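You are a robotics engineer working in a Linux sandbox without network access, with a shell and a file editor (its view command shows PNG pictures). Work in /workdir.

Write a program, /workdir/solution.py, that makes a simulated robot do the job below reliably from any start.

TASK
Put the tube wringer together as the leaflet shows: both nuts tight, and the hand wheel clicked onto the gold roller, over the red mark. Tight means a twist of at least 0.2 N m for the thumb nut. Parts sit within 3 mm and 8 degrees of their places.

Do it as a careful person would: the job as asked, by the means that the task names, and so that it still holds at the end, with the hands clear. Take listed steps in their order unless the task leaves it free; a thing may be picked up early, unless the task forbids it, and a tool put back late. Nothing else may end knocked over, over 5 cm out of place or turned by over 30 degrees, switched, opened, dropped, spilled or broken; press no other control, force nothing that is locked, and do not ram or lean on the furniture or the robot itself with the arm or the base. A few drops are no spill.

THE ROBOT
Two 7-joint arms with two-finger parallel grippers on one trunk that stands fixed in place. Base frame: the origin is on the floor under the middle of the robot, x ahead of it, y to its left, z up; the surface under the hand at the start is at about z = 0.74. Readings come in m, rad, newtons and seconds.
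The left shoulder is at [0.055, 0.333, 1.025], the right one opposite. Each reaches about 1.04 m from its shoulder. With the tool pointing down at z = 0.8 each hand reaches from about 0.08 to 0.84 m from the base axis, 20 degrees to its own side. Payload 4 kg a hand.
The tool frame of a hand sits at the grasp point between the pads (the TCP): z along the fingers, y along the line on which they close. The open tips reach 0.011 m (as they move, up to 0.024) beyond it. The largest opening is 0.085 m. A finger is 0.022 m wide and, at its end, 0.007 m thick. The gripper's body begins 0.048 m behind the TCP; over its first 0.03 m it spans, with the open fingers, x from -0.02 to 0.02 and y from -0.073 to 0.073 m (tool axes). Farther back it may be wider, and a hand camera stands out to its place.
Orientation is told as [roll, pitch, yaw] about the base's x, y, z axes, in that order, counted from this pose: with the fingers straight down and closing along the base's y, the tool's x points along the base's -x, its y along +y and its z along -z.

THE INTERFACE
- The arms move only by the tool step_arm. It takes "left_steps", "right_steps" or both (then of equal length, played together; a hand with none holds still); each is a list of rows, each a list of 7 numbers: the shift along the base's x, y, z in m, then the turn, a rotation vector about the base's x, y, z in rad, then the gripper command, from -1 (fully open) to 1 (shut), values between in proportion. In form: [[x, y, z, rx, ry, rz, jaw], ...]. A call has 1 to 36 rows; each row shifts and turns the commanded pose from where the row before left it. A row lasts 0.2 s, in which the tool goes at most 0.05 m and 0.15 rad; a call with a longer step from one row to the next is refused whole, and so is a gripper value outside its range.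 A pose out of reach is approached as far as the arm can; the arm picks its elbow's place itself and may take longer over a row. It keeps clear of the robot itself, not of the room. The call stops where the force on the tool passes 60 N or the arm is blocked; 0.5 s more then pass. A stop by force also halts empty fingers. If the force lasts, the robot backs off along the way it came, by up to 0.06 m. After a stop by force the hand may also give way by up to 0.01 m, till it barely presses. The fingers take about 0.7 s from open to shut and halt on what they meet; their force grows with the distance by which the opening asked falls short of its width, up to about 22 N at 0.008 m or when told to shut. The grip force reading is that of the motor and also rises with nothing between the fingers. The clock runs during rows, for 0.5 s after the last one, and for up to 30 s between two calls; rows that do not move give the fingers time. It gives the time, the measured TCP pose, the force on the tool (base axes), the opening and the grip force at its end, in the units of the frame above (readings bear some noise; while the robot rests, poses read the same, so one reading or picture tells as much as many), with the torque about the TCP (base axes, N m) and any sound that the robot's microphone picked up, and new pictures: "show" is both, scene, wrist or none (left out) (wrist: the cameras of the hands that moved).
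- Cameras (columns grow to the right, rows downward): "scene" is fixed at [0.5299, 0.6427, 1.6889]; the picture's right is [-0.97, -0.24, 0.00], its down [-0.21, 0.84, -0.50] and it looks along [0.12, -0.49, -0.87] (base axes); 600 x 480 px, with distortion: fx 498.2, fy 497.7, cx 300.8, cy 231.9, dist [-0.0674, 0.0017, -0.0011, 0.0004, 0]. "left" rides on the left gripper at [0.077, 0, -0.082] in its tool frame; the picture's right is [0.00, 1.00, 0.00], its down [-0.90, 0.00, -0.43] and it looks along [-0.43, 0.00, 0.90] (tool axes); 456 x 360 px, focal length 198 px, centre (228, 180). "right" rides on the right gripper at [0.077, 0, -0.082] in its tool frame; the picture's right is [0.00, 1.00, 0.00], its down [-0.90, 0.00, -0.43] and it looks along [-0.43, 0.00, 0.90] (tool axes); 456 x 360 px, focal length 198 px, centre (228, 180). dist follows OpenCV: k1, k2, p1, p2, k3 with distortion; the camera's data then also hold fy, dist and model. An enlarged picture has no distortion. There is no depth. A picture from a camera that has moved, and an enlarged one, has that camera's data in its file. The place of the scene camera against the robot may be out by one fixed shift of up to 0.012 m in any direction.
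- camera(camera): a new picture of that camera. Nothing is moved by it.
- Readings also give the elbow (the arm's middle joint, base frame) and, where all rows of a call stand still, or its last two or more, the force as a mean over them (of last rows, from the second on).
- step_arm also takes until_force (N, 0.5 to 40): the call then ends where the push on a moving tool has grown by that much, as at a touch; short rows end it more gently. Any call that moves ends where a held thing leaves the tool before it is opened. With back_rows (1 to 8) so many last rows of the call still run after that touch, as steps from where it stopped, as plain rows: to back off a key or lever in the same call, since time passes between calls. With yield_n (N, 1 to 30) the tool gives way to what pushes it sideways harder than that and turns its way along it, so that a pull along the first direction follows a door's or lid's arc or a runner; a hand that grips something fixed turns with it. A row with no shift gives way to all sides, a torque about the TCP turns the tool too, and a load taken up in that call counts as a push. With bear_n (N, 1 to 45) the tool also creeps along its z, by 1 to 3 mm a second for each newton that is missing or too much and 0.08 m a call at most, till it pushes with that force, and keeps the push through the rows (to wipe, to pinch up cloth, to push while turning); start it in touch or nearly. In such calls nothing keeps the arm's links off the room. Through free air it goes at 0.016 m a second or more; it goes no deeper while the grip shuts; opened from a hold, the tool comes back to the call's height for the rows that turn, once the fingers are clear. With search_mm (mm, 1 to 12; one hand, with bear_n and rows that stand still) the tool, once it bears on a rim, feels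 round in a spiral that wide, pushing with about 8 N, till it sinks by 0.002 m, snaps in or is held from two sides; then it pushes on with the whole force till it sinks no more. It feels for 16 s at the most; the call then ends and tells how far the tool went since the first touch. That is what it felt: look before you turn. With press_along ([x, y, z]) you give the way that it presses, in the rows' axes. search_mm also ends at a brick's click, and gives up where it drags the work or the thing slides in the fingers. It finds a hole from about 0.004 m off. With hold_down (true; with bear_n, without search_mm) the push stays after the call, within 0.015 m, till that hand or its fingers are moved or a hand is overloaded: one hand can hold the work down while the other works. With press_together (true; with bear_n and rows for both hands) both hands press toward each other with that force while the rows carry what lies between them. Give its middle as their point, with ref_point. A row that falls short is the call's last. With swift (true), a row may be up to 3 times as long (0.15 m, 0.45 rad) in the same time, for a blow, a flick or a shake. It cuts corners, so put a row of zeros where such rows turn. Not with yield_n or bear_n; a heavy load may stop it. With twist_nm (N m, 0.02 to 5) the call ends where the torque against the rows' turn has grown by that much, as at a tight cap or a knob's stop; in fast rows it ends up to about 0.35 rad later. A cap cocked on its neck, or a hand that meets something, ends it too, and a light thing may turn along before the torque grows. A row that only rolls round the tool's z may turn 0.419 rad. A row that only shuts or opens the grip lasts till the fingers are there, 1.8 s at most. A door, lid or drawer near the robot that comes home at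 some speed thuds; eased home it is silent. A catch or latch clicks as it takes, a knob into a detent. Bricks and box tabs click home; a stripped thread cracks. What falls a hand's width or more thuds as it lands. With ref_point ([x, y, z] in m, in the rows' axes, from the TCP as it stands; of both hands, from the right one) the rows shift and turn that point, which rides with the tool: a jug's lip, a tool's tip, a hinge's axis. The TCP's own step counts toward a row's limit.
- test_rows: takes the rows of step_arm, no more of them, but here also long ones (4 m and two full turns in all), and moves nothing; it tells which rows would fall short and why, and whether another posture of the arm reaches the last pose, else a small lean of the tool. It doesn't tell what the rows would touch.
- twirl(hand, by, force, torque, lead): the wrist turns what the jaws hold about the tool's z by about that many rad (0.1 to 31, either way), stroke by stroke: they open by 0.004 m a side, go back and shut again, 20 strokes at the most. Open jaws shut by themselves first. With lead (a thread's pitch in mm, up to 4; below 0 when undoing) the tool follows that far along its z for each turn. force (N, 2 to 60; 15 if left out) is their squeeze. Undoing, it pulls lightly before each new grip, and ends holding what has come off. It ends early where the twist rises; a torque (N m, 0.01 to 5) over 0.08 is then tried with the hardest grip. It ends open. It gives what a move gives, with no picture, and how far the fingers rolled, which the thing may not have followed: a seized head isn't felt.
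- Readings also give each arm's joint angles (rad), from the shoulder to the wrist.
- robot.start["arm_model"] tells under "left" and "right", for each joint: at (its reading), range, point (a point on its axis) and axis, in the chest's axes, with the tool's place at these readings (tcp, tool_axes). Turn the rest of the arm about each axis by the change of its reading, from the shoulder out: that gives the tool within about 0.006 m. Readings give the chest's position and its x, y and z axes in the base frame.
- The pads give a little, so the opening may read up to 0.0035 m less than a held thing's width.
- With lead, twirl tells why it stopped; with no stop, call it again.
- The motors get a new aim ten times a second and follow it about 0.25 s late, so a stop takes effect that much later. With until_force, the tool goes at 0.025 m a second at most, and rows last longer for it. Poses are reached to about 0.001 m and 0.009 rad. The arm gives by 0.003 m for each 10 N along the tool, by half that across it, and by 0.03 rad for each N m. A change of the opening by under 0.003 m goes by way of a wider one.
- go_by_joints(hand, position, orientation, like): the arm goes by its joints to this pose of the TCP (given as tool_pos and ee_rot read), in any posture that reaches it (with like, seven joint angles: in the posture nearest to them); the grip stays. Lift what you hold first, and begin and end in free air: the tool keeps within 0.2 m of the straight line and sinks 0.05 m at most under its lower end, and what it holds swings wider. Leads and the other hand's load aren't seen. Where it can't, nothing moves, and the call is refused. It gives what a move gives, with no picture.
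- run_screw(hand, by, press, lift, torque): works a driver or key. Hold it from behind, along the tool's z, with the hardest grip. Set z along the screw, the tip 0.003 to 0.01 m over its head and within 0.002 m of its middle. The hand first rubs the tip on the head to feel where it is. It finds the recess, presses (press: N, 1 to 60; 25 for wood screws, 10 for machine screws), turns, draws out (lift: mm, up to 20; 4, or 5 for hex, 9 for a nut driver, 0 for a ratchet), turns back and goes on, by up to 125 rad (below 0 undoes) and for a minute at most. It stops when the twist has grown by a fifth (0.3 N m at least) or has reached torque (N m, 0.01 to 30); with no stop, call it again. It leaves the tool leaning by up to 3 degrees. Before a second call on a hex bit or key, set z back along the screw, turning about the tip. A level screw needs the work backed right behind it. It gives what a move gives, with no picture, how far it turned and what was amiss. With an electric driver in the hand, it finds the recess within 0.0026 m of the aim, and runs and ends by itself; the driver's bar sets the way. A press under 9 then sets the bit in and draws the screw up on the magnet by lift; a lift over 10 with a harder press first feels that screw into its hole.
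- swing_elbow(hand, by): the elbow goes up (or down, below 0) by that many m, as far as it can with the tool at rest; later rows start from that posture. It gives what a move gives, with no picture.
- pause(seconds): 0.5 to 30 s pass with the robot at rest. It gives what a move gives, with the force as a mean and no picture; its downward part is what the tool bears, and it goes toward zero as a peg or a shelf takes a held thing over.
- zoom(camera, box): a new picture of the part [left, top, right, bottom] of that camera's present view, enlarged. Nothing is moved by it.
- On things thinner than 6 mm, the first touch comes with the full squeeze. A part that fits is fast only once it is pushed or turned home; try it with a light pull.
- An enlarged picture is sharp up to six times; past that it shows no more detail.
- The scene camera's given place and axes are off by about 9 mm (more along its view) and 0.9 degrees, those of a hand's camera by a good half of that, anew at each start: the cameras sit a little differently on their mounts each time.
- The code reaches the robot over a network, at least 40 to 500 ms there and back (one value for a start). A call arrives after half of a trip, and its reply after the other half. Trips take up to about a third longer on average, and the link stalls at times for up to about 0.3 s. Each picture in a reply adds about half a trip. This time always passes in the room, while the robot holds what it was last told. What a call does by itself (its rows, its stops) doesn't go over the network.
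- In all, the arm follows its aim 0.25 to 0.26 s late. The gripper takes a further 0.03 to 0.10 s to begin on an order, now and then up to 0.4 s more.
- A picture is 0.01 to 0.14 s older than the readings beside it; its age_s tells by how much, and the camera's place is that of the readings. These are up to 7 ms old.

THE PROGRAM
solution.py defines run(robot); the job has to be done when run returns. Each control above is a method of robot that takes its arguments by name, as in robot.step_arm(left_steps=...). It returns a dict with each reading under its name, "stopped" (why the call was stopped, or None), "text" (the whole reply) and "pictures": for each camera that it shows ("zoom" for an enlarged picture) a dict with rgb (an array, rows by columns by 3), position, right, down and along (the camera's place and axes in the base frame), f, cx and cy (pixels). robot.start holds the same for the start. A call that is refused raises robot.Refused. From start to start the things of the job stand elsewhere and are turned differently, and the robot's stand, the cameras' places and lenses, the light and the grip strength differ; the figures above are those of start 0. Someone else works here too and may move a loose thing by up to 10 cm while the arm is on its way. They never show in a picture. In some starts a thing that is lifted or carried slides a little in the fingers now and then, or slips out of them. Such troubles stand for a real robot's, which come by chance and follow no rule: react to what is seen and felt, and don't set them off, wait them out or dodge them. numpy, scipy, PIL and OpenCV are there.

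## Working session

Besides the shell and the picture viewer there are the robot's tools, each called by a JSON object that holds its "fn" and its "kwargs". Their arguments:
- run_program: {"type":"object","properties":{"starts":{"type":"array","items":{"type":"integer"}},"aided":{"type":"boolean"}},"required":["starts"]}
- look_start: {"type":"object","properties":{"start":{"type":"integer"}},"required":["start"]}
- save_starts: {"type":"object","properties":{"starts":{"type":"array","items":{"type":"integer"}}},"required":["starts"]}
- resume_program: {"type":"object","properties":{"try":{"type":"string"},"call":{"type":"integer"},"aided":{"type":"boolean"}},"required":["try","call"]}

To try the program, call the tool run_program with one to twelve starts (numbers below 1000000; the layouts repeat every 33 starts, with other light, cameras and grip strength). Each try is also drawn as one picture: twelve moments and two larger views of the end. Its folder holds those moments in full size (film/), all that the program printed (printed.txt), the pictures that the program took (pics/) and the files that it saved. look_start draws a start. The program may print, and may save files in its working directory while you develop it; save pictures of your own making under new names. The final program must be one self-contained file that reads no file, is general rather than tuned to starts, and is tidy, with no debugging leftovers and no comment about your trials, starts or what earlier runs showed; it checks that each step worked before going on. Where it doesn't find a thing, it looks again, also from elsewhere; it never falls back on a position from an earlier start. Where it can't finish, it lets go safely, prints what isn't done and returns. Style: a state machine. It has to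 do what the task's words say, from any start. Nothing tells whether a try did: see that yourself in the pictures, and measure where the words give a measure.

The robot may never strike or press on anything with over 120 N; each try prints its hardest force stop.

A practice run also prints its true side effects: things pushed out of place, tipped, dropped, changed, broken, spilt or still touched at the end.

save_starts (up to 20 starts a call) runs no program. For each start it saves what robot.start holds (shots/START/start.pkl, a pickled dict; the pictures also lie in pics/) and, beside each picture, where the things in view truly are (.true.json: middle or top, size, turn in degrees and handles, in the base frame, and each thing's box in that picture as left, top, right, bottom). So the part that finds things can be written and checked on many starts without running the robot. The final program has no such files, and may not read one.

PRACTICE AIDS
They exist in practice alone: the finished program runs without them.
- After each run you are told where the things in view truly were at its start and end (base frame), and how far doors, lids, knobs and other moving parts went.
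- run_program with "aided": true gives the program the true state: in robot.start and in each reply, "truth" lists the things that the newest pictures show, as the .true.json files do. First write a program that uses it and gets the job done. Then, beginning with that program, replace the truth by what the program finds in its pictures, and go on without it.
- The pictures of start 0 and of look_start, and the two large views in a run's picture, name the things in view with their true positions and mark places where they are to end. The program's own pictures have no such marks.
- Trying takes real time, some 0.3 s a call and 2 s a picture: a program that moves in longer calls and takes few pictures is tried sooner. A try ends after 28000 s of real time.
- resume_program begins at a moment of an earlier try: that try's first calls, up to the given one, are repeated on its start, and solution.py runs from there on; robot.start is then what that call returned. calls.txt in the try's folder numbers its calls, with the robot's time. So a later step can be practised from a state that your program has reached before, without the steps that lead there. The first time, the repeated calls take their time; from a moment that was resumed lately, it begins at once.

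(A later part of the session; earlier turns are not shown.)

{"fn": "run_program", "kwargs": {"starts": [66,75,81,82,78,73,80,83,84,85,69,71], "aided": true}}

```text
start 66: the program ran to its end; ended at 970 s after 257 calls; force stops 0; side effects: none; picture: runs/018_start66/film.png
truly, at the start (base frame, m): gold roller middle [0.626, -0.156, 0.761], turned 26.0 degrees; silver roller middle [0.692, -0.158, 0.761], turned -4.0 degrees; pressure block middle [0.723, 0.283, 0.755], turned 16.0 degrees; pressure block middle [0.805, 0.317, 0.755], turned 85.0 degrees; wringer bridge middle [0.659, 0.436, 0.752], turned -76.0 degrees; hand wheel middle [0.764, -0.172, 0.769], turned 169.0 degrees; thumb nut middle [0.638, 0.254, 0.747], turned 119.0 degrees; thumb nut middle [0.847, 0.045, 0.747], turned -11.0 degrees; roller rest middle [0.697, -0.159, 0.746], turned -101.0 degrees
truly, at the end (base frame, m): gold roller middle [0.716, 0.115, 0.775], turned 4.0 degrees; pressure block middle [0.716, 0.176, 0.821], turned 0.0 degrees; pressure block middle [0.716, 0.074, 0.821], turned 90.0 degrees; wringer bridge middle [0.717, 0.124, 0.849], turned 90.0 degrees; hand wheel middle [0.716, 0.047, 0.775], turned 180.0 degrees; thumb nut middle [0.697, 0.176, 0.853], turned 171.0 degrees; thumb nut middle [0.735, 0.074, 0.853], turned -50.0 degrees; blue painting middle [0.626, -0.45, 0.748], turned -86.0 degrees
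[57] retest fingers rolled: 0.017 strokes: 2 stopped: the twist at the wrist rose to the torque asked for
[57] retest fingers rolled: 0.0 strokes: 2 stopped: the twist at the wrist rose to the torque asked for
[58] The tube wringer is assembled.

start 75: the program ran to its end; ended at 1393 s after 369 calls; force stops 0; side effects: none; picture: runs/018_start75/film.png
truly, at the start (base frame, m): gold roller middle [0.574, -0.159, 0.761], turned 31.0 degrees; silver roller middle [0.64, -0.155, 0.761], turned 2.0 degrees; pressure block middle [0.502, 0.212, 0.755], turned -6.0 degrees; pressure block middle [0.722, 0.202, 0.755], turned -43.0 degrees; wringer bridge middle [0.536, 0.021, 0.752], turned 126.0 degrees; hand wheel middle [0.712, -0.162, 0.769], turned 174.0 degrees; thumb nut middle [0.821, -0.02, 0.747], turned -49.0 degrees; thumb nut middle [0.676, 0.222, 0.747], turned 35.0 degrees; roller rest middle [0.644, -0.155, 0.746], turned -96.0 degrees
truly, at the end (base frame, m): gold roller middle [0.666, 0.015, 0.775], turned 2.0 degrees; silver roller middle [0.666, 0.025, 0.801], turned 1.0 degrees; pressure block middle [0.666, -0.026, 0.821], turned -90.0 degrees; pressure block middle [0.666, 0.076, 0.821], turned -90.0 degrees; wringer bridge middle [0.666, 0.024, 0.849], turned 90.0 degrees; hand wheel middle [0.666, -0.053, 0.775], turned 180.0 degrees; thumb nut middle [0.685, -0.026, 0.853], turned 54.0 degrees; thumb nut middle [0.647, 0.076, 0.853], turned 86.0 degrees; blue painting middle [0.576, -0.55, 0.748], turned -86.0 degrees
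[22] Trouble: the pressure block is not where it was seen
[27] Trouble: the pressure block is not where it was seen
[32] Trouble: the pressure block is not where it was seen
[74] retest fingers rolled: 0.017 strokes: 2 stopped: the twist at the wrist rose to the torque asked for
[74] retest fingers rolled: 0.0 strokes: 2 stopped: the twist at the wrist rose to the torque asked for
[75] The tube wringer is assembled.

start 81: the program ran to its end; ended at 1161 s after 326 calls; force stops 0; side effects: none; picture: runs/018_start81/film.png
truly, at the start (base frame, m): gold roller middle [0.657, -0.236, 0.761], turned -2.0 degrees; silver roller middle [0.714, -0.268, 0.761], turned -31.0 degrees; pressure block middle [0.56, -0.126, 0.755], turned 153.0 degrees; pressure block middle [0.559, 0.012, 0.755], turned -178.0 degrees; wringer bridge middle [0.678, 0.193, 0.752], turned 28.0 degrees; hand wheel middle [0.771, -0.314, 0.769], turned 141.0 degrees; thumb nut middle [0.609, 0.284, 0.747], turned -59.0 degrees; thumb nut middle [0.52, 0.168, 0.747], turned 48.0 degrees
truly, at the end (base frame, m): gold roller middle [0.666, -0.035, 0.775], turned 175.0 degrees; silver roller middle [0.666, -0.024, 0.801], turned 168.0 degrees; pressure block middle [0.666, -0.076, 0.821], turned 90.0 degrees; pressure block middle [0.666, 0.026, 0.821], turned -180.0 degrees; wringer bridge middle [0.667, -0.025, 0.849], turned -90.0 degrees; hand wheel middle [0.667, -0.103, 0.775], turned -180.0 degrees; thumb nut middle [0.685, -0.076, 0.853], turned -167.0 degrees; thumb nut middle [0.647, 0.026, 0.853], turned 104.0 degrees; blue painting middle [0.576, -0.6, 0.748], turned -86.0 degrees
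[30] Trouble: the part left the fingers
[64] retest fingers rolled: 0.0 strokes: 2 stopped: the twist at the wrist rose to the torque asked for
[64] retest fingers rolled: 0.035 strokes: 2 stopped: the twist at the wrist rose to the torque asked for
[65] The tube wringer is assembled.

start 82: the program ran to its end; ended at 922 s after 236 calls; force stops 0; side effects: none; picture: runs/018_start82/film.png
truly, at the start (base frame, m): gold roller middle [0.622, -0.167, 0.761], turned 24.0 degrees; silver roller middle [0.688, -0.171, 0.761], turned -6.0 degrees; pressure block middle [0.544, 0.158, 0.755], turned 95.0 degrees; pressure block middle [0.529, -0.042, 0.755], turned 19.0 degrees; wringer bridge middle [0.69, 0.271, 0.752], turned 29.0 degrees; hand wheel middle [0.759, -0.189, 0.769], turned 166.0 degrees; thumb nut middle [0.541, 0.073, 0.747], turned 125.0 degrees; thumb nut middle [0.762, 0.047, 0.747], turned -131.0 degrees; roller rest middle [0.692, -0.173, 0.746], turned -104.0 degrees
truly, at the end (base frame, m): gold roller middle [0.667, 0.015, 0.775], turned 1.0 degrees; silver roller middle [0.667, 0.025, 0.801], turned 1.0 degrees; pressure block middle [0.666, 0.076, 0.821], turned 90.0 degrees; pressure block middle [0.666, -0.026, 0.821], turned 0.0 degrees; wringer bridge middle [0.666, 0.025, 0.849], turned -90.0 degrees; hand wheel middle [0.666, -0.053, 0.775], turned 180.0 degrees; thumb nut middle [0.647, 0.076, 0.853], turned 171.0 degrees; thumb nut middle [0.685, -0.026, 0.853], turned -154.0 degrees; blue painting middle [0.576, -0.55, 0.748], turned -86.0 degrees
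[53] retest fingers rolled: 0.0 strokes: 2 stopped: the twist at the wrist rose to the torque asked for
[53] retest fingers rolled: 0.017 strokes: 2 stopped: the twist at the wrist rose to the torque asked for
[54] The tube wringer is assembled.

start 78: the program ran to its end; ended at 1025 s after 251 calls; force stops 0; side effects: none; picture: runs/018_start78/film.png
truly, at the start (base frame, m): gold roller middle [0.489, -0.312, 0.761], turned 50.0 degrees; silver roller middle [0.55, -0.288, 0.761], turned 20.0 degrees; pressure block middle [0.732, 0.03, 0.755], turned -85.0 degrees; pressure block middle [0.836, 0.277, 0.755], turned -40.0 degrees; wringer bridge middle [0.488, 0.246, 0.752], turned -64.0 degrees; hand wheel middle [0.622, -0.272, 0.769], turned -168.0 degrees; thumb nut middle [0.51, -0.03, 0.747], turned -39.0 degrees; thumb nut middle [0.74, 0.074, 0.747], turned 116.0 degrees; roller rest middle [0.555, -0.287, 0.746], turned -78.0 degrees
truly, at the end (base frame, m): gold roller middle [0.617, -0.035, 0.775], turned 1.0 degrees; silver roller middle [0.616, -0.024, 0.801], turned 0.0 degrees; pressure block middle [0.616, 0.026, 0.821], turned -90.0 degrees; pressure block middle [0.616, -0.076, 0.821], turned 0.0 degrees; wringer bridge middle [0.616, -0.025, 0.849], turned -90.0 degrees; hand wheel middle [0.617, -0.103, 0.775], turned 180.0 degrees; thumb nut middle [0.597, 0.026, 0.853], turned -39.0 degrees; thumb nut middle [0.635, -0.076, 0.853], turned 66.0 degrees; blue painting middle [0.526, -0.6, 0.748], turned -86.0 degrees; roller rest middle [0.555, -0.287, 0.746], turned -78.0 degrees; crimson swatch middle [0.604, 0.627, 0.75], turned -96.0 degrees; green painting middle [0.656, -0.6, 0.748], turned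 -93.0 degrees
[53] retest fingers rolled: 0.017 strokes: 2 stopped: the twist at the wrist rose to the torque asked for
[53] retest fingers rolled: 0.017 strokes: 2 stopped: the twist at the wrist rose to the torque asked for
[54] The tube wringer is assembled.

start 73: the program ran to its end; ended at 1216 s after 322 calls; force stops 0; side effects: none; picture: runs/018_start73/film.png
truly, at the start (base frame, m): gold roller middle [0.629, -0.214, 0.761], turned 35.0 degrees; silver roller middle [0.695, -0.206, 0.761], turned 6.0 degrees; pressure block middle [0.412, -0.044, 0.755], turned 132.0 degrees; pressure block middle [0.529, -0.079, 0.755], turned -33.0 degrees; wringer bridge middle [0.624, 0.214, 0.752], turned -7.0 degrees; hand wheel middle [0.768, -0.208, 0.769], turned 178.0 degrees; thumb nut middle [0.753, 0.1, 0.747], turned 101.0 degrees; thumb nut middle [0.776, 0.163, 0.747], turned -7.0 degrees; roller rest middle [0.7, -0.206, 0.746], turned -92.0 degrees
truly, at the end (base frame, m): gold roller middle [0.617, -0.035, 0.775], turned 140.0 degrees; silver roller middle [0.617, -0.024, 0.801], turned 21.0 degrees; pressure block middle [0.616, 0.026, 0.821], turned 90.0 degrees; pressure block middle [0.616, -0.076, 0.821], turned -90.0 degrees; wringer bridge middle [0.616, -0.025, 0.849], turned -90.0 degrees; hand wheel middle [0.617, -0.103, 0.775], turned -180.0 degrees; thumb nut middle [0.597, 0.026, 0.853], turned 65.0 degrees; thumb nut middle [0.635, -0.076, 0.853], turned -109.0 degrees; blue painting middle [0.526, -0.6, 0.748], turned -86.0 degrees; crimson swatch middle [0.604, 0.627, 0.75], turned -96.0 degrees
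[43] Trouble: the part left the fingers
[68] retest fingers rolled: 0.017 strokes: 2 stopped: the twist at the wrist rose to the torque asked for
[68] retest fingers rolled: 0.0 strokes: 2 stopped: the twist at the wrist rose to the torque asked for
[69] The tube wringer is assembled.

start 80: the program ran to its end; ended at 971 s after 282 calls; force stops 0; side effects: none; picture: runs/018_start80/film.png
truly, at the start (base frame, m): gold roller middle [0.646, -0.291, 0.761], turned 57.0 degrees; silver roller middle [0.704, -0.259, 0.761], turned 27.0 degrees; pressure block middle [0.512, 0.039, 0.755], turned 94.0 degrees; pressure block middle [0.72, 0.23, 0.755], turned 42.0 degrees; wringer bridge middle [0.79, 0.311, 0.752], turned 89.0 degrees; hand wheel middle [0.773, -0.235, 0.769], turned -161.0 degrees; thumb nut middle [0.54, -0.004, 0.747], turned 144.0 degrees; thumb nut middle [0.606, 0.156, 0.747], turned 75.0 degrees
truly, at the end (base frame, m): gold roller middle [0.666, 0.015, 0.775], turned 1.0 degrees; silver roller middle [0.666, 0.026, 0.801], turned 2.0 degrees; pressure block middle [0.666, 0.076, 0.821], turned 90.0 degrees; pressure block middle [0.666, -0.026, 0.821], turned 0.0 degrees; wringer bridge middle [0.667, 0.026, 0.849], turned 90.0 degrees; hand wheel middle [0.667, -0.053, 0.775], turned -180.0 degrees; thumb nut middle [0.647, 0.076, 0.853], turned 25.0 degrees; thumb nut middle [0.685, -0.026, 0.853], turned 46.0 degrees; blue painting middle [0.576, -0.55, 0.748], turned -86.0 degrees
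[53] retest fingers rolled: 0.017 strokes: 2 stopped: the twist at the wrist rose to the torque asked for
[53] retest fingers rolled: 0.0 strokes: 2 stopped: the twist at the wrist rose to the torque asked for
[54] The tube wringer is assembled.

start 83: the program ran to its end; ended at 1135 s after 257 calls; force stops 0; side effects: none; picture: runs/018_start83/film.png
truly, at the start (base frame, m): gold roller middle [0.613, -0.198, 0.761], turned 64.0 degrees; silver roller middle [0.666, -0.16, 0.761], turned 34.0 degrees; pressure block middle [0.487, 0.195, 0.755], turned 46.0 degrees; pressure block middle [0.541, 0.105, 0.755], turned -13.0 degrees; wringer bridge middle [0.644, 0.34, 0.752], turned -145.0 degrees; hand wheel middle [0.731, -0.127, 0.769], turned -154.0 degrees; thumb nut middle [0.469, 0.029, 0.747], turned 64.0 degrees; thumb nut middle [0.536, 0.171, 0.747], turned 179.0 degrees; roller rest middle [0.67, -0.157, 0.746], turned -64.0 degrees
truly, at the end (base frame, m): gold roller middle [0.616, 0.015, 0.775], turned 3.0 degrees; silver roller middle [0.616, 0.026, 0.801], turned 2.0 degrees; pressure block middle [0.616, 0.076, 0.821], turned 0.0 degrees; pressure block middle [0.616, -0.026, 0.821], turned 0.0 degrees; wringer bridge middle [0.615, 0.024, 0.849], turned 90.0 degrees; hand wheel middle [0.616, -0.053, 0.775], turned -180.0 degrees; thumb nut middle [0.635, -0.026, 0.853], turned 123.0 degrees; thumb nut middle [0.597, 0.076, 0.853], turned -123.0 degrees; blue painting middle [0.526, -0.55, 0.748], turned -86.0 degrees; crimson swatch middle [0.604, 0.677, 0.75], turned -96.0 degrees
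[53] retest fingers rolled: 0.0 strokes: 2 stopped: the twist at the wrist rose to the torque asked for
[53] retest fingers rolled: 0.017 strokes: 2 stopped: the twist at the wrist rose to the torque asked for
[54] The tube wringer is assembled.

start 84: the program ran to its end; ended at 1532 s after 419 calls; force stops 0; side effects: none; picture: runs/018_start84/film.png
truly, at the start (base frame, m): gold roller middle [0.616, -0.35, 0.761], turned 47.0 degrees; silver roller middle [0.678, -0.328, 0.761], turned 17.0 degrees; pressure block middle [0.532, -0.225, 0.755], turned -38.0 degrees; pressure block middle [0.52, -0.04, 0.755], turned 160.0 degrees; wringer bridge middle [0.722, 0.234, 0.752], turned -115.0 degrees; hand wheel middle [0.75, -0.316, 0.769], turned -170.0 degrees; thumb nut middle [0.577, -0.048, 0.747], turned -149.0 degrees; thumb nut middle [0.606, 0.086, 0.747], turned -33.0 degrees; roller rest middle [0.683, -0.327, 0.746], turned -80.0 degrees
truly, at the end (base frame, m): gold roller middle [0.666, -0.085, 0.775], turned 0.0 degrees; silver roller middle [0.666, -0.074, 0.801], turned 0.0 degrees; pressure block middle [0.666, -0.126, 0.821], turned -90.0 degrees; pressure block middle [0.666, -0.024, 0.821], turned 90.0 degrees; wringer bridge middle [0.667, -0.075, 0.849], turned -90.0 degrees; hand wheel middle [0.666, -0.153, 0.775], turned 180.0 degrees; thumb nut middle [0.685, -0.126, 0.853], turned 155.0 degrees; thumb nut middle [0.647, -0.024, 0.853], turned -61.0 degrees; blue painting middle [0.576, -0.65, 0.748], turned -86.0 degrees; crimson swatch middle [0.654, 0.577, 0.75], turned -96.0 degrees
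[18] Trouble: the part left the fingers
[41] Trouble: the thumb nut is not where it was seen
[48] Trouble: the part left the fingers
[72] Trouble: the part left the fingers
[91] retest fingers rolled: 0.0 strokes: 2 stopped: the twist at the wrist rose to the torque asked for
[91] retest fingers rolled: 0.0 strokes: 2 stopped: the twist at the wrist rose to the torque asked for
[92] The tube wringer is assembled.

start 85: the program ran to its end; ended at 1147 s after 307 calls; force stops 0; side effects: none; picture: runs/018_start85/film.png
truly, at the start (base frame, m): gold roller middle [0.668, -0.232, 0.761], turned 41.0 degrees; silver roller middle [0.732, -0.216, 0.761], turned 12.0 degrees; pressure block middle [0.626, 0.317, 0.755], turned 120.0 degrees; pressure block middle [0.57, 0.204, 0.755], turned -166.0 degrees; wringer bridge middle [0.747, 0.244, 0.752], turned -59.0 degrees; hand wheel middle [0.805, -0.211, 0.769], turned -176.0 degrees; thumb nut middle [0.68, 0.123, 0.747], turned -130.0 degrees; thumb nut middle [0.516, 0.054, 0.747], turned 52.0 degrees
truly, at the end (base frame, m): gold roller middle [0.666, -0.035, 0.775], turned 2.0 degrees; silver roller middle [0.666, -0.025, 0.801], turned 1.0 degrees; pressure block middle [0.666, -0.076, 0.821], turned -180.0 degrees; pressure block middle [0.666, 0.026, 0.821], turned -180.0 degrees; wringer bridge middle [0.666, -0.025, 0.849], turned -90.0 degrees; hand wheel middle [0.667, -0.103, 0.775], turned -180.0 degrees; thumb nut middle [0.685, -0.076, 0.853], turned -97.0 degrees; thumb nut middle [0.647, 0.026, 0.853], turned 94.0 degrees; blue painting middle [0.576, -0.6, 0.748], turned -86.0 degrees
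[29] Trouble: the fingers missed the bridge
[63] retest fingers rolled: 0.0 strokes: 2 stopped: the twist at the wrist rose to the torque asked for
[63] retest fingers rolled: 0.017 strokes: 2 stopped: the twist at the wrist rose to the torque asked for
[64] The tube wringer is assembled.

start 69: the program ran to its end; ended at 999 s after 241 calls; force stops 0; side effects: none; picture: runs/018_start69/film.png
truly, at the start (base frame, m): gold roller middle [0.399, -0.234, 0.761], turned 38.0 degrees; silver roller middle [0.464, -0.222, 0.761], turned 8.0 degrees; pressure block middle [0.4, 0.248, 0.755], turned -163.0 degrees; pressure block middle [0.325, 0.068, 0.755], turned 91.0 degrees; wringer bridge middle [0.545, 0.273, 0.752], turned 17.0 degrees; hand wheel middle [0.537, -0.222, 0.769], turned -180.0 degrees; thumb nut middle [0.616, 0.007, 0.747], turned 146.0 degrees; thumb nut middle [0.643, -0.075, 0.747], turned -51.0 degrees; roller rest middle [0.469, -0.222, 0.746], turned -90.0 degrees
truly, at the end (base frame, m): gold roller middle [0.516, -0.035, 0.775], turned 6.0 degrees; silver roller middle [0.516, -0.025, 0.801], turned 150.0 degrees; pressure block middle [0.516, 0.026, 0.821], turned -180.0 degrees; pressure block middle [0.516, -0.076, 0.821], turned 90.0 degrees; wringer bridge middle [0.517, -0.025, 0.849], turned -90.0 degrees; hand wheel middle [0.516, -0.103, 0.775], turned 180.0 degrees; thumb nut middle [0.497, 0.026, 0.853], turned -158.0 degrees; thumb nut middle [0.535, -0.076, 0.853], turned -26.0 degrees; blue painting middle [0.426, -0.6, 0.748], turned -86.0 degrees; crimson swatch middle [0.504, 0.627, 0.75], turned -96.0 degrees; green painting middle [0.556, -0.6, 0.748], turned -93.0 degrees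; navy swatch middle [0.573, 0.628, 0.75], turned -96.0 degrees; mint swatch middle [0.504, 0.712, 0.75], turned -90.0 degrees; roller rest middle [0.469, -0.222, 0.746], turned -90.0 degrees; orange swatch middle [0.635, 0.626, 0.75], turned -94.0 degrees
[53] retest fingers rolled: 0.017 strokes: 2 stopped: the twist at the wrist rose to the torque asked for
[53] retest fingers rolled: 1.501 strokes: 3
[54] The tube wringer is assembled.

start 71: the program ran to its end; ended at 900 s after 239 calls; force stops 0; side effects: none; picture: runs/018_start71/film.png
truly, at the start (base frame, m): gold roller middle [0.587, -0.14, 0.761], turned 38.0 degrees; silver roller middle [0.652, -0.128, 0.761], turned 9.0 degrees; pressure block middle [0.621, -0.02, 0.755], turned -23.0 degrees; pressure block middle [0.784, 0.24, 0.755], turned 171.0 degrees; wringer bridge middle [0.859, 0.404, 0.752], turned 121.0 degrees; hand wheel middle [0.725, -0.126, 0.769], turned -179.0 degrees; thumb nut middle [0.524, 0.1, 0.747], turned -88.0 degrees; thumb nut middle [0.595, 0.252, 0.747], turned 85.0 degrees; roller rest middle [0.657, -0.128, 0.746], turned -89.0 degrees
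truly, at the end (base frame, m): gold roller middle [0.666, 0.115, 0.775], turned 169.0 degrees; silver roller middle [0.666, 0.125, 0.801], turned 11.0 degrees; pressure block middle [0.666, 0.176, 0.821], turned -90.0 degrees; pressure block middle [0.666, 0.074, 0.821], turned -180.0 degrees; wringer bridge middle [0.667, 0.125, 0.849], turned 90.0 degrees; hand wheel middle [0.666, 0.047, 0.775], turned -180.0 degrees; thumb nut middle [0.647, 0.176, 0.853], turned 158.0 degrees; thumb nut middle [0.685, 0.074, 0.853], turned 1.0 degrees; blue painting middle [0.576, -0.45, 0.748], turned -86.0 degrees
[53] retest fingers rolled: 0.017 strokes: 2 stopped: the twist at the wrist rose to the torque asked for
[53] retest fingers rolled: 0.0 strokes: 2 stopped: the twist at the wrist rose to the torque asked for
[54] The tube wringer is assembled.
```

```bash
cd /workdir && ls && wc -l src/*.py && cat src/60_job.py
```

```text
appr.py
base.py
bench.py
build.sh
devlib.py
devvis.py
drops.py
dv.py
ed.py
exp.py
fitframe.py
fitparts.py
handchk.py
handchk2.py
mm.py
mont.py
pics
plan_all.py
pmap.py
resume.sh
runs
seg.sh
shots
slid.py
slid2.py
solution.py
src
start0
sv.py
sv2.py
t1.py
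t10.py
t11.py
t12.py
t13.py
t14.py
t15.py
t16.py
t17.py
t18.py
t19.py
t2.py
t20.py
t21.py
t3.py
t4.py
t5.py
t6.py
t7.py
t8.py
t9.py
tmp
tri.py
   67 src/10_geom.py
  130 src/20_shapes.py
   75 src/25_models.py
  198 src/30_vision.py
  218 src/40_arm.py
  191 src/50_kinds.py
   85 src/55_parts.py
  619 src/60_job.py
  136 src/90_dev.py
   17 src/96_retest.py
   44 src/97_drop.py
   17 src/98_fast.py
 1797 total


# ---------------------------------------------------------------- the job

HIGH, LOW = 0.14, 0.055      # heights over the table that clear the wringer, and the loose parts
APPROACH = 0.045
SPARE_OPENING, TIGHT_OPENING = 0.018, 0.007
RELEASE_OPENING = 0.008
TOUCH_GIVE = 0.7 * MM        # of the arm, in a light touch
LEAFLET_FOOT, LEAFLET_HEIGHT = 0.16, 0.28
SURVEY_POINTS = ((0.25, -0.09), (0.25, 0.1), (0, 0.12), (0, -0.12), (-0.25, -0.11), (-0.25, 0.12))
LEAST_SCORE = 0.52
FIRM_HOLD, LOOSE_HOLD = (0.8 * MM, 0.015, 1.5 * MM), (4 * MM, 0.15, 4 * MM)     # shift, pitch, blur
NUT_TORQUE, THREAD_PITCH = 0.28, 1.0
MOST_STATES = 90             # spent on one step of the leaflet


@dataclass
class Move:
    """How a part gets to its place, or to a spot on the table."""
    cost: float = np.inf
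    arm: Arm = None
    width: float = 0
    opening: float = 0           # of the fingers on their way to the part
    tool: np.ndarray = None      # in the part's axes
    start: np.ndarray = None     # the part's pose at either end, of all that are equivalent
    goal: np.ndarray = None
    spot: Part = None


def cheapest(moves):
    return min(moves, key=lambda move: move.cost, default=Move())


class Job:
    """Each state does one thing, checks it, and returns the next state."""

    def __init__(self, robot):
        self.robot = robot
        self.arms = [Arm(robot, side) for side in ("left", "right")]
        self.arm = None          # the arm that is out over the table
        self.frame = None
        self.done = []           # steps
        self.loose = []          # parts on the table
        self.stands = []
        self.mistaken = []       # parts that were not there on a closer look
        self.upset = []          # kinds of part that may have fallen over
        self.failed = []         # (arm, pose) where the hand had no luck
        self.surveys = 0
        self.states = 0          # spent on this step
        self.looks = 0           # at a part, since the last pick or survey
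        self.part = None         # the part in work
        self.move = Move()
        self.in_hand = None      # its pose in the tool's axes
        self.aim = None          # the pose at which the hand is about to work

    def run(self):
        state = self.start
        while self.states < MOST_STATES and self.step:
            self.states += 1
            try:
                state = state()
            except Trouble as trouble:
                print(f"Trouble: {trouble}")
                state = self.recover
        self.finish()

    @property
    def step(self):
        return next((step for step in STEPS if step not in self.done), None)

    # ------------------------------------------------------------ what stands where

    def frame_for(self, arm):
        return self.frame if arm.frame is None else arm.frame

    def assembly(self, arm):
        frame = self.frame_for(arm)
        return [] if frame is None else [(FRAME, frame)] + [(step.kind.shape, frame @ step.seat) for step in self.done]

    def obstacles(self, arm, loose=True):
        return (self.assembly(arm) + [(STAND, T) for T in self.stands]
                + [(part.kind.shape, part.pose) for part in self.loose if loose and part is not self.part])

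    def facing(self):
        """The frame's pose with its y pointing away from the robot."""
        return self.frame if self.frame[:2, 1] @ self.frame[:2, 3] > 0 else self.frame @ HALF_TURNS[1]

    def crowding(self, tool):
        """How far the hand reaches into the space behind the frame, where the leaflet leans."""
        centres, radii = hand_spheres(FULL_OPENING)
        _, y, z = carry(inverse(self.facing()) @ tool, centres).T
        depth = np.minimum(0.87 * (y - LEAFLET_FOOT) - 0.5 * z, LEAFLET_HEIGHT - z) + radii
        return max(depth[radii > 0.015].max(), 0)

    # ------------------------------------------------------------ getting about

    def use(self, arm):
        if self.arm not in (arm, None):
            self.arm.park()
        self.arm = arm
        if self.frame is not None and arm.frame is None:
            self.calibrate()

    def lifted(self, T, height=HIGH):
        """The pose raised till the hand and what it holds are this high over the table."""
        points = np.array([[0, 0, 0.026], [0.11, 0, -0.065]])
        if self.arm.load is not None:
            points = np.vstack([points, carry(self.in_hand, self.part.kind.shape.corners)])
        for _ in range(2):
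            T = self.arm.leaned(shifted(T, Z * max(TABLE + height - carry(T, points)[:, 2].min(), 0)))
        return T

    def travel(self, goal):
        """Up, across and down."""
        arm = self.arm
        arm.move(*([goal] if arm.miss(goal) < 0.012 else [self.lifted(arm.pose), self.lifted(goal), goal]))

    def is_clear_of_wringer(self, T):
        things, middle = self.assembly(self.arm), carry(T, self.in_hand[:3, 3])
        gap = min(shape.distance(carry(inverse(place), middle)) for shape, place in things) - self.part.kind.shape.reach
        return min(gap, clearance(T, self.arm.load, things)) > 0.015 and not self.crowding(T)

    def convey(self, goal):
        """Carries the part gently, and low till it nears the wringer, so that it can't fall far."""
        arm = self.arm
        low = [self.lifted(arm.pose, LOW), self.lifted(goal, LOW)]
        way = [T for T in arm.poses_through(low, 0.01) if T[2, 3] > min(low[0][2, 3], low[1][2, 3]) - MM]
        clear = list(itertools.takewhile(self.is_clear_of_wringer, way))
        if len(clear) < len(way):
            low = [low[0], clear[-1]] if clear else [low[0]]
            low += [self.lifted(low[-1]), self.lifted(goal)]
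        arm.move(*low, goal, stride=0.02)

    def viewpoint(self, arm, target, distance, yaw):
        """A pose for viewing a target, leaned back till it is clear of things, as (cost, pose)."""
        for lean in np.arange(0, 0.8, 0.1):
            T = arm.viewpoint(target, distance, yaw, lean)
            if self.frame is None or (clearance(T, FULL_OPENING, self.obstacles(arm)) > 0.01 and not self.crowding(T)):
                return arm.strain(T), T
        return np.inf, None

    def look_over(self, target, distance, radius, yaw):
        """A view of the table round a point, with whichever hand gets there more easily."""
        options = [(*self.viewpoint(arm, target, distance, yaw), arm) for arm in self.arms]
        cost, T, arm = min(options, key=lambda option: option[0] + 0.5 * (option[2] is not self.arm))
        if cost == np.inf:
            return None
        self.use(arm)
        arm.opening = FULL_OPENING
        self.travel(T)
        return arm.look(circle(target, Z, radius, 1)[0], self.assembly(arm))

    # ------------------------------------------------------------ finding the frame and the parts

    def start(self):
        for arm in self.arms:
            arm.park()
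        return self.find_frame

    def frame_guesses(self):
        """Where the frame may stand: as the scene camera shows it, then as the hands see it from high up."""
        for picture in self.robot.start["pictures"]["scene"], self.robot.camera(camera="scene")["pictures"]["scene"]:
            scene = View(picture, Camera())
            middle = scene.eye + scene.pose[:3, 2] * (TABLE - scene.eye[2]) / scene.pose[2, 2]
            yield from spot_frames(scene, middle, 0.45)
        for target in np.array([(0.55, 0, TABLE), (0.5, -0.4, TABLE), (0.5, 0.4, TABLE)]):
            view = self.look_over(target, 0.48, 0.45, np.pi)
            yield from spot_frames(view, target, 0.4) if view else ()

    def find_frame(self):
        for guess in self.frame_guesses():
            view = self.look_over(np.r_[guess[:2, 3], TABLE], 0.4, 0.15, np.pi)
            for T in spot_frames(view, guess[:3, 3], 0.08) if view else ():
                ends = [flat_pose(*T[:2, 3], TABLE, yaw_of(T) + half) for half in (0, np.pi)]
                self.frame = max(ends, key=lambda end: red_mark_seen([view], end))
                self.calibrate()
                return self.survey
        raise Trouble("the frame was not found")

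    def view_frame(self, margin, screens):
        """Close views of the frame from several sides."""
        arm, views = self.arm, []
        arm.opening = FULL_OPENING
        middle = self.frame[:3, 3] + 0.045 * Z
        rounds = ((1.1, 0.05), (2.5, -0.05), (3.8, 0.05), (5.2, -0.05))
        for winding, aside in rounds if arm.winding(arm.pose) < np.pi else rounds[::-1]:
            yaw = np.arctan2(*(middle - arm.shoulder)[1::-1]) + winding
            cost, T = self.viewpoint(arm, middle + aside * tool_rotation(yaw)[:, 1], 0.22 + 3 * margin, yaw)
            if cost < np.inf:
                self.travel(T)
                views.append(arm.look(around(self.frame, FRAME, margin), screens))
        if len(views) < 2:
            raise Trouble(f"the {arm.side} hand gets no view of the frame")
        return views

    def calibrate(self):
        """Finds both the frame's pose and the camera's place on the hand."""
        arm = self.arm
        views = self.view_frame(0, self.assembly(arm)[1:])
        frame, support = refine(views, FRAME, self.frame, (0.01, 0.01, 0, 0, 0, 0.05), 7 * MM, calibrate=True)
        if support < 0.5:
            arm.camera.mount = np.zeros(6)
            raise Trouble("the views of the frame don't agree")
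        self.frame = arm.frame = max((frame, frame @ HALF_TURNS[1]), key=lambda end: red_mark_seen(views, end))

    def wanted(self, kind):
        return sum(step.kind is kind and step not in self.done for step in STEPS)

    def ground(self, part):
        """The height above the table of what a part would lie on where it is."""
        point = np.r_[part.pose[:2, 3], TABLE + STAND_HEIGHT / 2]
        boards = [(FRAME, self.frame)] + [(STAND, T) for T in self.stands]
        raised = any(shape.distance(carry(inverse(T), point)) < 0 for shape, T in boards)
        return STAND_HEIGHT * (raised or part.kind.on_stand and not self.stands)

    def spot(self, views, kind, centre, radius, heights=()):
        """The parts of a kind that the views show on the table, or else at about these heights, best first."""
        upset = kind in self.upset
        layers = [(h, h - 7 * MM, h + 7 * MM) for h in heights] or [(0, STAND_HEIGHT)[::-1 if kind.on_stand else 1]]
        rests = kind.rests if upset else kind.rests[:1]
        parts = spot_parts(views, kind, rests, centre, radius, layers, askew=upset and len(views) > 1)
        for part in parts:
            misplaced = not part.perched and abs(part.level - self.ground(part)) > 0.6 * STAND_HEIGHT
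            part.score -= 0.15 / len(views) ** 2 * misplaced
        return sorted((part for part in parts if part.could_lie_among(self.assembly(self.arm))),
                      key=lambda part: -part.score)

    def survey(self):
        """Looks over the table round the frame, each time from elsewhere, and notes all loose parts."""
        sighted, facing = [], self.facing()
        spread, turned = ((1, 0), (1.1, 0.5), (1.3, -0.5))[self.surveys % 3]
        self.surveys, self.looks = self.surveys + 1, 0
        for x, y in SURVEY_POINTS[::1 if self.arm.side == "right" else -1]:
            target = carry(facing, (x * spread, y, 0))
            view = self.look_over(target, 0.38, 0.16, yaw_of(facing) - np.pi / 2 + turned)
            for kind in filter(self.wanted, KINDS if view else ()):
                sighted += self.spot([view], kind, target, 0.2)
        self.note(sighted)
        return self.search_frame if self.step.kind in self.upset else self.choose

    def search_frame(self):
        """A part that has fallen may also lie on the wringer, or in its place."""
        self.use(min(self.arms, key=lambda arm: np.linalg.norm(self.frame[:3, 3] - arm.shoulder)))
        views, sighted = self.view_frame(0.015, self.assembly(self.arm)), list(self.loose)
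        for first in self.surveys % 2, self.surveys % 2 + 2:
            sighted += self.spot(views[first:] + views[:first], self.step.kind, self.frame[:3, 3], 0.12,
                                 np.arange(STAND_HEIGHT, 0.12, 0.02))
        self.note(sighted)
        return self.choose

    def note(self, sighted):
        """Keeps the likeliest of the sighted parts, as many of each kind as are still wanted."""
        def trust(part):
            return part.score - 0.1 * sum(part.kind is other.kind and part.gap_to(other) < 0.005
                                          for other in self.mistaken)

        self.loose = []
        for part in sorted(sighted, key=trust, reverse=True):
            missing = sum(other.kind is part.kind for other in self.loose) < self.wanted(part.kind)
            if missing and trust(part) > LEAST_SCORE and all(part.gap_to(other) > 0.006 for other in self.loose):
                self.loose.append(part)
        self.stands = self.stands or [flat_pose(*part.pose[:2, 3], TABLE, yaw_of(part.pose))
                                      for part in self.loose if part.kind.on_stand]

    # ------------------------------------------------------------ planning

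    def pose_cost(self, arm, tool, opening, rise, obstacles):
        """The cost of working at a pose and of leaving it by this shift."""
        cost = max(arm.strain(tool), arm.strain(shifted(tool, rise)), arm.strain(backed(tool, APPROACH)))
        if cost == np.inf:
            return cost
        gap = min(clearance(backed(tool, back), opening, obstacles) for back in (0, APPROACH / 2, APPROACH))
        if gap < 0.0003:
            return np.inf
        failures = sum(other is arm and distance_between(tool, T) < 0.02 for other, T in self.failed)
        return cost + 60 * max(0.004 - gap, 0) + 15 * self.crowding(tool) + failures

    def best_turn(self, arm, part, tool, opening, rise, loose=True):
        """Of the part's equivalent poses, the cheapest one to hold with this grasp, as (cost, pose)."""
        best, obstacles = (np.inf, None), self.obstacles(arm, loose)
        options = [(arm.strain(part.pose @ S @ tool), part.pose @ S) for S in part.rest.turns]
        for strain, option in sorted(options, key=lambda entry: entry[0]):
            if strain >= best[0]:
                break
            cost = self.pose_cost(arm, option @ tool, opening, rise, obstacles)
< truncated lines 354-382 >
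...ol, opening,
                                    frame[:3, :3] @ step.travel * MM + 0.006 * Z)
        return cost + 10 * wobble, goal

    def plan(self, picks, spot=None):
        """The best move that takes the part to its place, or to a spot on the table."""
        best = Move()
        for pick in picks:
            if pick.cost < best.cost:
                cost, goal = self.plan_place(pick, spot)
                best = cheapest([best, replace(pick, cost=pick.cost + cost, goal=goal, spot=spot)])
        return best

    def free_spots(self, part, rest):
        """Clear places on the table near the frame; for each, the part lying there at several yaws."""
        others, places = self.obstacles(self.arm), []
        for x, y in itertools.product(np.arange(-0.2, 0.21, 0.05), (-0.15, -0.11, 0, 0.1)):
            point = carry(self.facing(), (x, y, 0.01))
            gap = min(shape.distance(carry(inverse(T), point)) for shape, T in others) - part.kind.shape.reach
            ease = min(arm.stretch(pose(point + 0.06 * Z, DOWN)) for arm in self.arms)
            if gap > 0.025 and ease < -0.02:
                places.append((np.linalg.norm(point - part.pose[:3, 3]) - 3 * min(gap, 0.06), point))
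        yaws = yaw_of(self.frame) + np.arange(8 if part.fallen and rest.period else 1) * np.pi / 4
        return [[Part(part.kind, rest, rest.at(*point[:2], 0, yaw)) for yaw in yaws]
                for _, point in sorted(places, key=lambda place: place[0])]

    def onward_cost(self, spot):
        picks = self.picks(spot, min(spot.rest.grasps))
        return cheapest(picks).cost if spot.fallen else self.plan(picks).cost

    def plan_relay(self, part, limit):
        """A part that can't go straight to its place is first set down where it can be gripped better."""
        for onward in part.rest.grasps:
            picks = self.picks(part, onward)
            for spots in self.free_spots(part, part.kind.rests[onward])[:10]:
                moves = [move for move in (self.plan(picks, spot) for spot in spots) if move.arm]
                costs = [self.onward_cost(move.spot) for move in moves]
                moves = [replace(move, cost=move.cost + cost) for move, cost in zip(moves, costs) if cost < limit - 0.5]
                if moves:
                    return cheapest(moves)
        return Move()

    def choose(self):
        """Decides which part is taken for the next step of the leaflet, and how it gets to its place."""
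        kind, options = self.step.kind, []
        for self.part in [part for part in self.loose if part.kind is kind]:
            options.append((self.plan(self.picks(self.part, 0)), self.part))
        if not options:
            raise Trouble(f"no {kind.name} was seen")
        for self.move, self.part in sorted(options, key=lambda option: (not option[1].perched, option[0].cost)):
            if self.move.cost > 2.0 + self.part.fallen:
                relay = self.plan_relay(self.part, self.move.cost)
                self.move = relay if relay.arm else self.move
            if self.move.arm:
                self.use(self.move.arm)
                return self.approach
            self.mistaken.append(self.part)
        raise Trouble(f"no way to take the {kind.name} to its place")

    # ------------------------------------------------------------ picking

    def approach(self):
        """Looks at the part from one side, then from close over it, to make sure where it lies now."""
        arm, part, move = self.arm, self.part, self.move
        kind, views = part.kind, []
        self.aim = move.start @ move.tool
        arm.opening = move.opening
        over = backed(self.aim, APPROACH)
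        aside = min((self.lifted(shifted(over, 0.08 * s * over[:3, 1])) for s in SIDES),
                    key=lambda T: arm.strain(T) + 15 * self.crowding(T) + 0.5 * arm.miss(T))
        for T in aside, over:
            self.travel(T)
            views.insert(0, arm.look(around(move.start, kind.shape, 0.018), self.assembly(arm)))
        heights = part.level + np.array([0, -0.02, 0.02]) if part.perched else ()
        seen = self.spot(views, kind, move.start[:3, 3], 0.025, heights)
        if not seen or seen[0].score < LEAST_SCORE:
            self.aim = None
            self.mistaken.append(part)
            raise Trouble(f"the {kind.name} is not where it was seen")
        expected = part.rest
        part.rest, part.pose = seen[0].rest, seen[0].rest.nearest(seen[0].pose, move.start)
        tool = part.pose @ move.tool
        off = distance_between(tool, self.aim)
        blocked = clearance(tool, arm.opening, self.obstacles(arm)) < 0 or arm.stretch(tool) > 0.003
        self.looks += 1
        if part.rest is not expected or off > (0.002 if blocked and self.looks < 4 else 0.01):
            return self.choose if self.looks < 7 else self.recover
        return self.pick

    def pick(self):
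        arm, part, move = self.arm, self.part, self.move
        tool = part.pose @ move.tool
        self.mistaken.append(part)
        arm.move(backed(tool, APPROACH - 0.005), backed(tool, 0.028), stride=0.015)
        if (arm.feel(tool, 7, stride=5 * MM) or arm.is_pressing()) and arm.miss(tool) > 3 * MM:
            raise Trouble(f"the fingers met something on the way to the {part.kind.name}")
        arm.settle(tool, 0.9 * MM)
        arm.grip(0)
        if not -4.5 * MM < arm.width - move.width < 2.5 * MM:
            raise Trouble(f"the fingers missed the {part.kind.name}")
        arm.load = move.width
        self.in_hand = centred(inverse(arm.pose) @ part.pose, move.tool)
        self.mistaken.pop()
        self.loose.remove(part)
        self.aim, self.looks = None, 0
        if self.is_entered():
            move.goal = part.pose
            return self.insert
        if arm.feel(shifted(arm.pose, 0.02 * Z), 15, stride=5 * MM):
            arm.load = None
            self.mistaken.append(part)
            raise Trouble(f"the {part.kind.name} does not lift")
        return self.set_down if move.spot else self.carry_over

    def check_hold(self):
        """Measures how the part sits in the fingers, where it may have slid; tells if it is the right way round."""
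        arm, kind = self.arm, self.part.kind
        view = arm.look(around(arm.pose @ self.in_hand, kind.shape, 0.008))
        axes = self.in_hand[:3, :3].T ** 2

        def fit(start, shift, pitch, blur):
            spread = np.r_[axes @ [shift, 0.3 * MM, shift / 2], axes @ [0.01, pitch, 0.01] * (1 - kind.spin)]
            return refine([view], kind.shape, start, spread, blur)

        firm, slid = (fit(view.tool @ self.in_hand, *freedom) for freedom in (FIRM_HOLD, LOOSE_HOLD))
        sight = unit(firm[0][:3, 3] - view.eye)
        at_same_depth = shifted(slid[0], sight * ((firm[0] - slid[0])[:3, 3] @ sight))
        has_slid = slid[1] > firm[1] + 0.08 and distance_between(at_same_depth, firm[0]) > 1.5 * MM
        T, support = slid if has_slid else firm
        self.in_hand = inverse(view.tool) @ T
        return not kind.rests[0].two_ended or fit(reversed_ends(kind.shape, T), *FIRM_HOLD)[1] < support + 0.06

    def holding(self, T):
        """The tool's pose that holds the part at this pose."""
        return T @ inverse(self.in_hand)

    def set_down(self):
        arm, part, move = self.arm, self.part, self.move
        self.aim = self.holding(move.goal)
        self.convey(self.holding(shifted(move.goal, 0.015 * Z)))
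        self.check_hold()
        arm.settle(self.holding(shifted(move.goal, 0.012 * Z)), 1.2 * MM)
        arm.feel(self.holding(shifted(move.goal, -0.008 * Z)), 3)
        part.rest, part.pose = move.spot.rest, move.goal
        self.loose.append(part)
        self.let_go()
        return self.choose

    def let_go(self):
        self.arm.grip(self.move.width + RELEASE_OPENING)
        self.arm.move(backed(self.arm.pose, APPROACH), stride=0.015)
        self.aim = None

    # ------------------------------------------------------------ fitting

    @property
    def seat(self):
        """The part's place, turned as the move has planned it."""
        return self.step.kind.rests[0].nearest(self.arm.frame @ self.step.seat, self.move.goal)

    @property
    def out(self):
        """The direction in which the part would leave its place."""
        return unit(self.arm.frame[:3, :3] @ self.step.travel)

    @property
    def mouth(self):
        return np.linalg.norm(self.step.travel) * MM

    def tool_at(self, distance):
        """The tool's pose that holds the part this far out of its place."""
        return self.holding(shifted(self.seat, self.out * distance))

    def distance_out(self):
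        return (self.arm.pose @ self.in_hand - self.seat)[:3, 3] @ self.out

    def is_in(self):
        return self.distance_out() < (self.step.short + 1.8) * MM

    def is_entered(self):
        """Whether the held part is already on its way in."""
        held, distance = self.arm.pose @ self.in_hand, self.distance_out()
        meant = shifted(self.step.kind.rests[0].nearest(self.seat, held), self.out * distance)
        return distance < self.mouth - 2 * MM and distance_between(held, meant) < 5 * MM

    def carry_over(self):
        self.aim = self.tool_at(0)
        self.convey(self.tool_at(self.mouth + 0.008))
        return self.insert

    def insert(self):
        """Brings the part home by touch; where it catches, feels round for the opening."""
        arm, step = self.arm, self.step
        for attempt in range(4):
            if not self.is_entered():
                if not self.check_hold():
                    raise Trouble(f"the {step.kind.name} is the wrong way round")
                arm.move(self.tool_at(self.mouth + 0.002), stride=0.01)
                arm.settle(self.tool_at(self.mouth + 0.002), 0.7 * MM)
            arm.clicks = 0
            arm.feel(self.tool_at((step.short - 9) * MM), 8)
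            if attempt and not self.is_in():
                arm.step([np.zeros(6)] * 3, bear_n=8, search_mm=2 + attempt, press_along=(-self.out).tolist())
            if step.kind is HAND_WHEEL and self.distance_out() < 7 * MM:
                return self.click_on
            if self.is_in():
                return self.tighten if step.kind is THUMB_NUT else self.press_home
            arm.move(shifted(arm.pose, self.out * (self.mouth + 0.008 - self.distance_out())), stride=0.01)
        raise Trouble(f"the {step.kind.name} does not go in")

    def tighten(self):
        """Runs the nut down till the wrist has twice felt the torque, centring the fingers on it as it sinks."""
        arm, felt = self.arm, 0
        arm.load = None
        for call in range(1, 15):
            arm.call("twirl", hand=arm.side, by=9, force=15, torque=NUT_TORQUE - 0.03 * (call > 7), lead=THREAD_PITCH)
            felt = felt + 1 if "torque asked for" in arm.text else 0
            if felt == 2:
                return self.press_home
            if arm.width < self.move.width - 5 * MM:
                raise Trouble("the thumb nut left the fingers")
            rim = self.seat[:3, 3] + Z * (2.5 + max(self.step.short - 1.45 * THREAD_PITCH * call, 0)) * MM
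            bite = (6 - 20 * np.linalg.norm(yaw_and_lean(arm.pose)[1])) * MM
            arm.opening = self.move.width + 0.012
            arm.feel(pose(rim - arm.pose[:3, 2] * (tip_depth(self.move.width) - bite), arm.pose[:3, :3]), 5)
        raise Trouble("the thumb nut does not come tight")

    def click_on(self):
        """Pushes the wheel till it is heard to click, or else holds against a light pull."""
        arm = self.arm
        arm.feel(shifted(arm.pose, -0.018 * self.out), 5 if arm.clicks else 20)
        if arm.clicks or arm.feel(shifted(arm.pose, self.out * (self.mouth + 0.008)), 4, stride=MM) and self.is_in():
            return self.press_home
        raise Trouble("the hand wheel does not click on")

    def press_home(self):
        """Lets the part go and presses on it with the shut fingers, which also tells how deep it sits."""
        arm, step = self.arm, self.step
        touch = first_touch(arm.pose, self.out, step.kind.shape, self.seat)
        self.let_go()
        arm.grip(0)
        arm.move(shifted(touch, self.out * 0.016), stride=0.015)
        arm.feel(shifted(touch, -self.out * 0.009), 4)
        proud = (arm.pose - touch)[:3, 3] @ self.out + TOUCH_GIVE
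        arm.move(shifted(arm.pose, self.out * 0.01), backed(shifted(arm.pose, self.out * 0.01), 0.03), stride=0.015)
        if abs(proud) > 2.5 * MM:
            raise Trouble(f"the {step.kind.name} sits {proud / MM:.1f} mm off its place")
        self.done.append(step)
        self.states, self.failed = 0, []
        return self.choose

    # ------------------------------------------------------------ when something goes wrong, and at the end

    def recover(self):
        """Frees the hand, putting down what it holds, and then looks where everything lies."""
        arm = self.arm
        if all(other.frame is None for other in self.arms):
            self.frame = None
            return self.start
        if self.aim is not None:
            self.failed.append((arm, self.aim))
            self.aim = None
        if arm.load is not None:
            return self.put_back
        self.upset.append(self.step.kind)
        arm.grip(max(arm.opening, arm.width + RELEASE_OPENING))
        with contextlib.suppress(Trouble):
            arm.move(backed(arm.pose, 0.03), stride=0.01)
        arm.park()
        return self.survey

    def put_back(self):
        arm, part, pick = self.arm, self.part, replace(self.move, cost=0)
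        arm.feel(shifted(arm.pose, self.out * 0.005), 15)
        spots = [spot for rest in {part.kind.rests[0], part.rest} for spots in self.free_spots(part, rest)[:6]
                 for spot in spots]
        move = cheapest(self.plan([replace(pick, cost=spot.fallen)], spot) for spot in spots)
        if not move.arm:
            raise Trouble(f"no room to put the {part.kind.name} down")
        self.move = move
        return self.set_down

    def finish(self):
        """Leaves the hands empty and clear, and tells how the job stands."""
        for arm in self.arms:
            try:
                if arm.load is not None:
                    arm.feel(shifted(arm.pose, -Z * (arm.pose[2, 3] - TABLE)), 3)
                    self.let_go()
                arm.park()
            except Trouble as trouble:
                print(f"Trouble: {trouble}")
        left = [step.kind.name for step in STEPS if step not in self.done]
        print(f"Not fitted: {', '.join(left)}." if left else "The tube wringer is assembled.")


def centred(in_hand, tool):
    """The part's pose in the tool's axes once the pads have squared it and pushed it to their middle."""
    meant = inverse(tool)
    pitch = turn_vector(in_hand[:3, :3] @ meant[:3, :3].T)[1]
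    return pose((in_hand[0, 3], meant[1, 3], in_hand[2, 3]), turn(Y * pitch) @ meant[:3, :3])


def run(robot):
    Job(robot).run()
```

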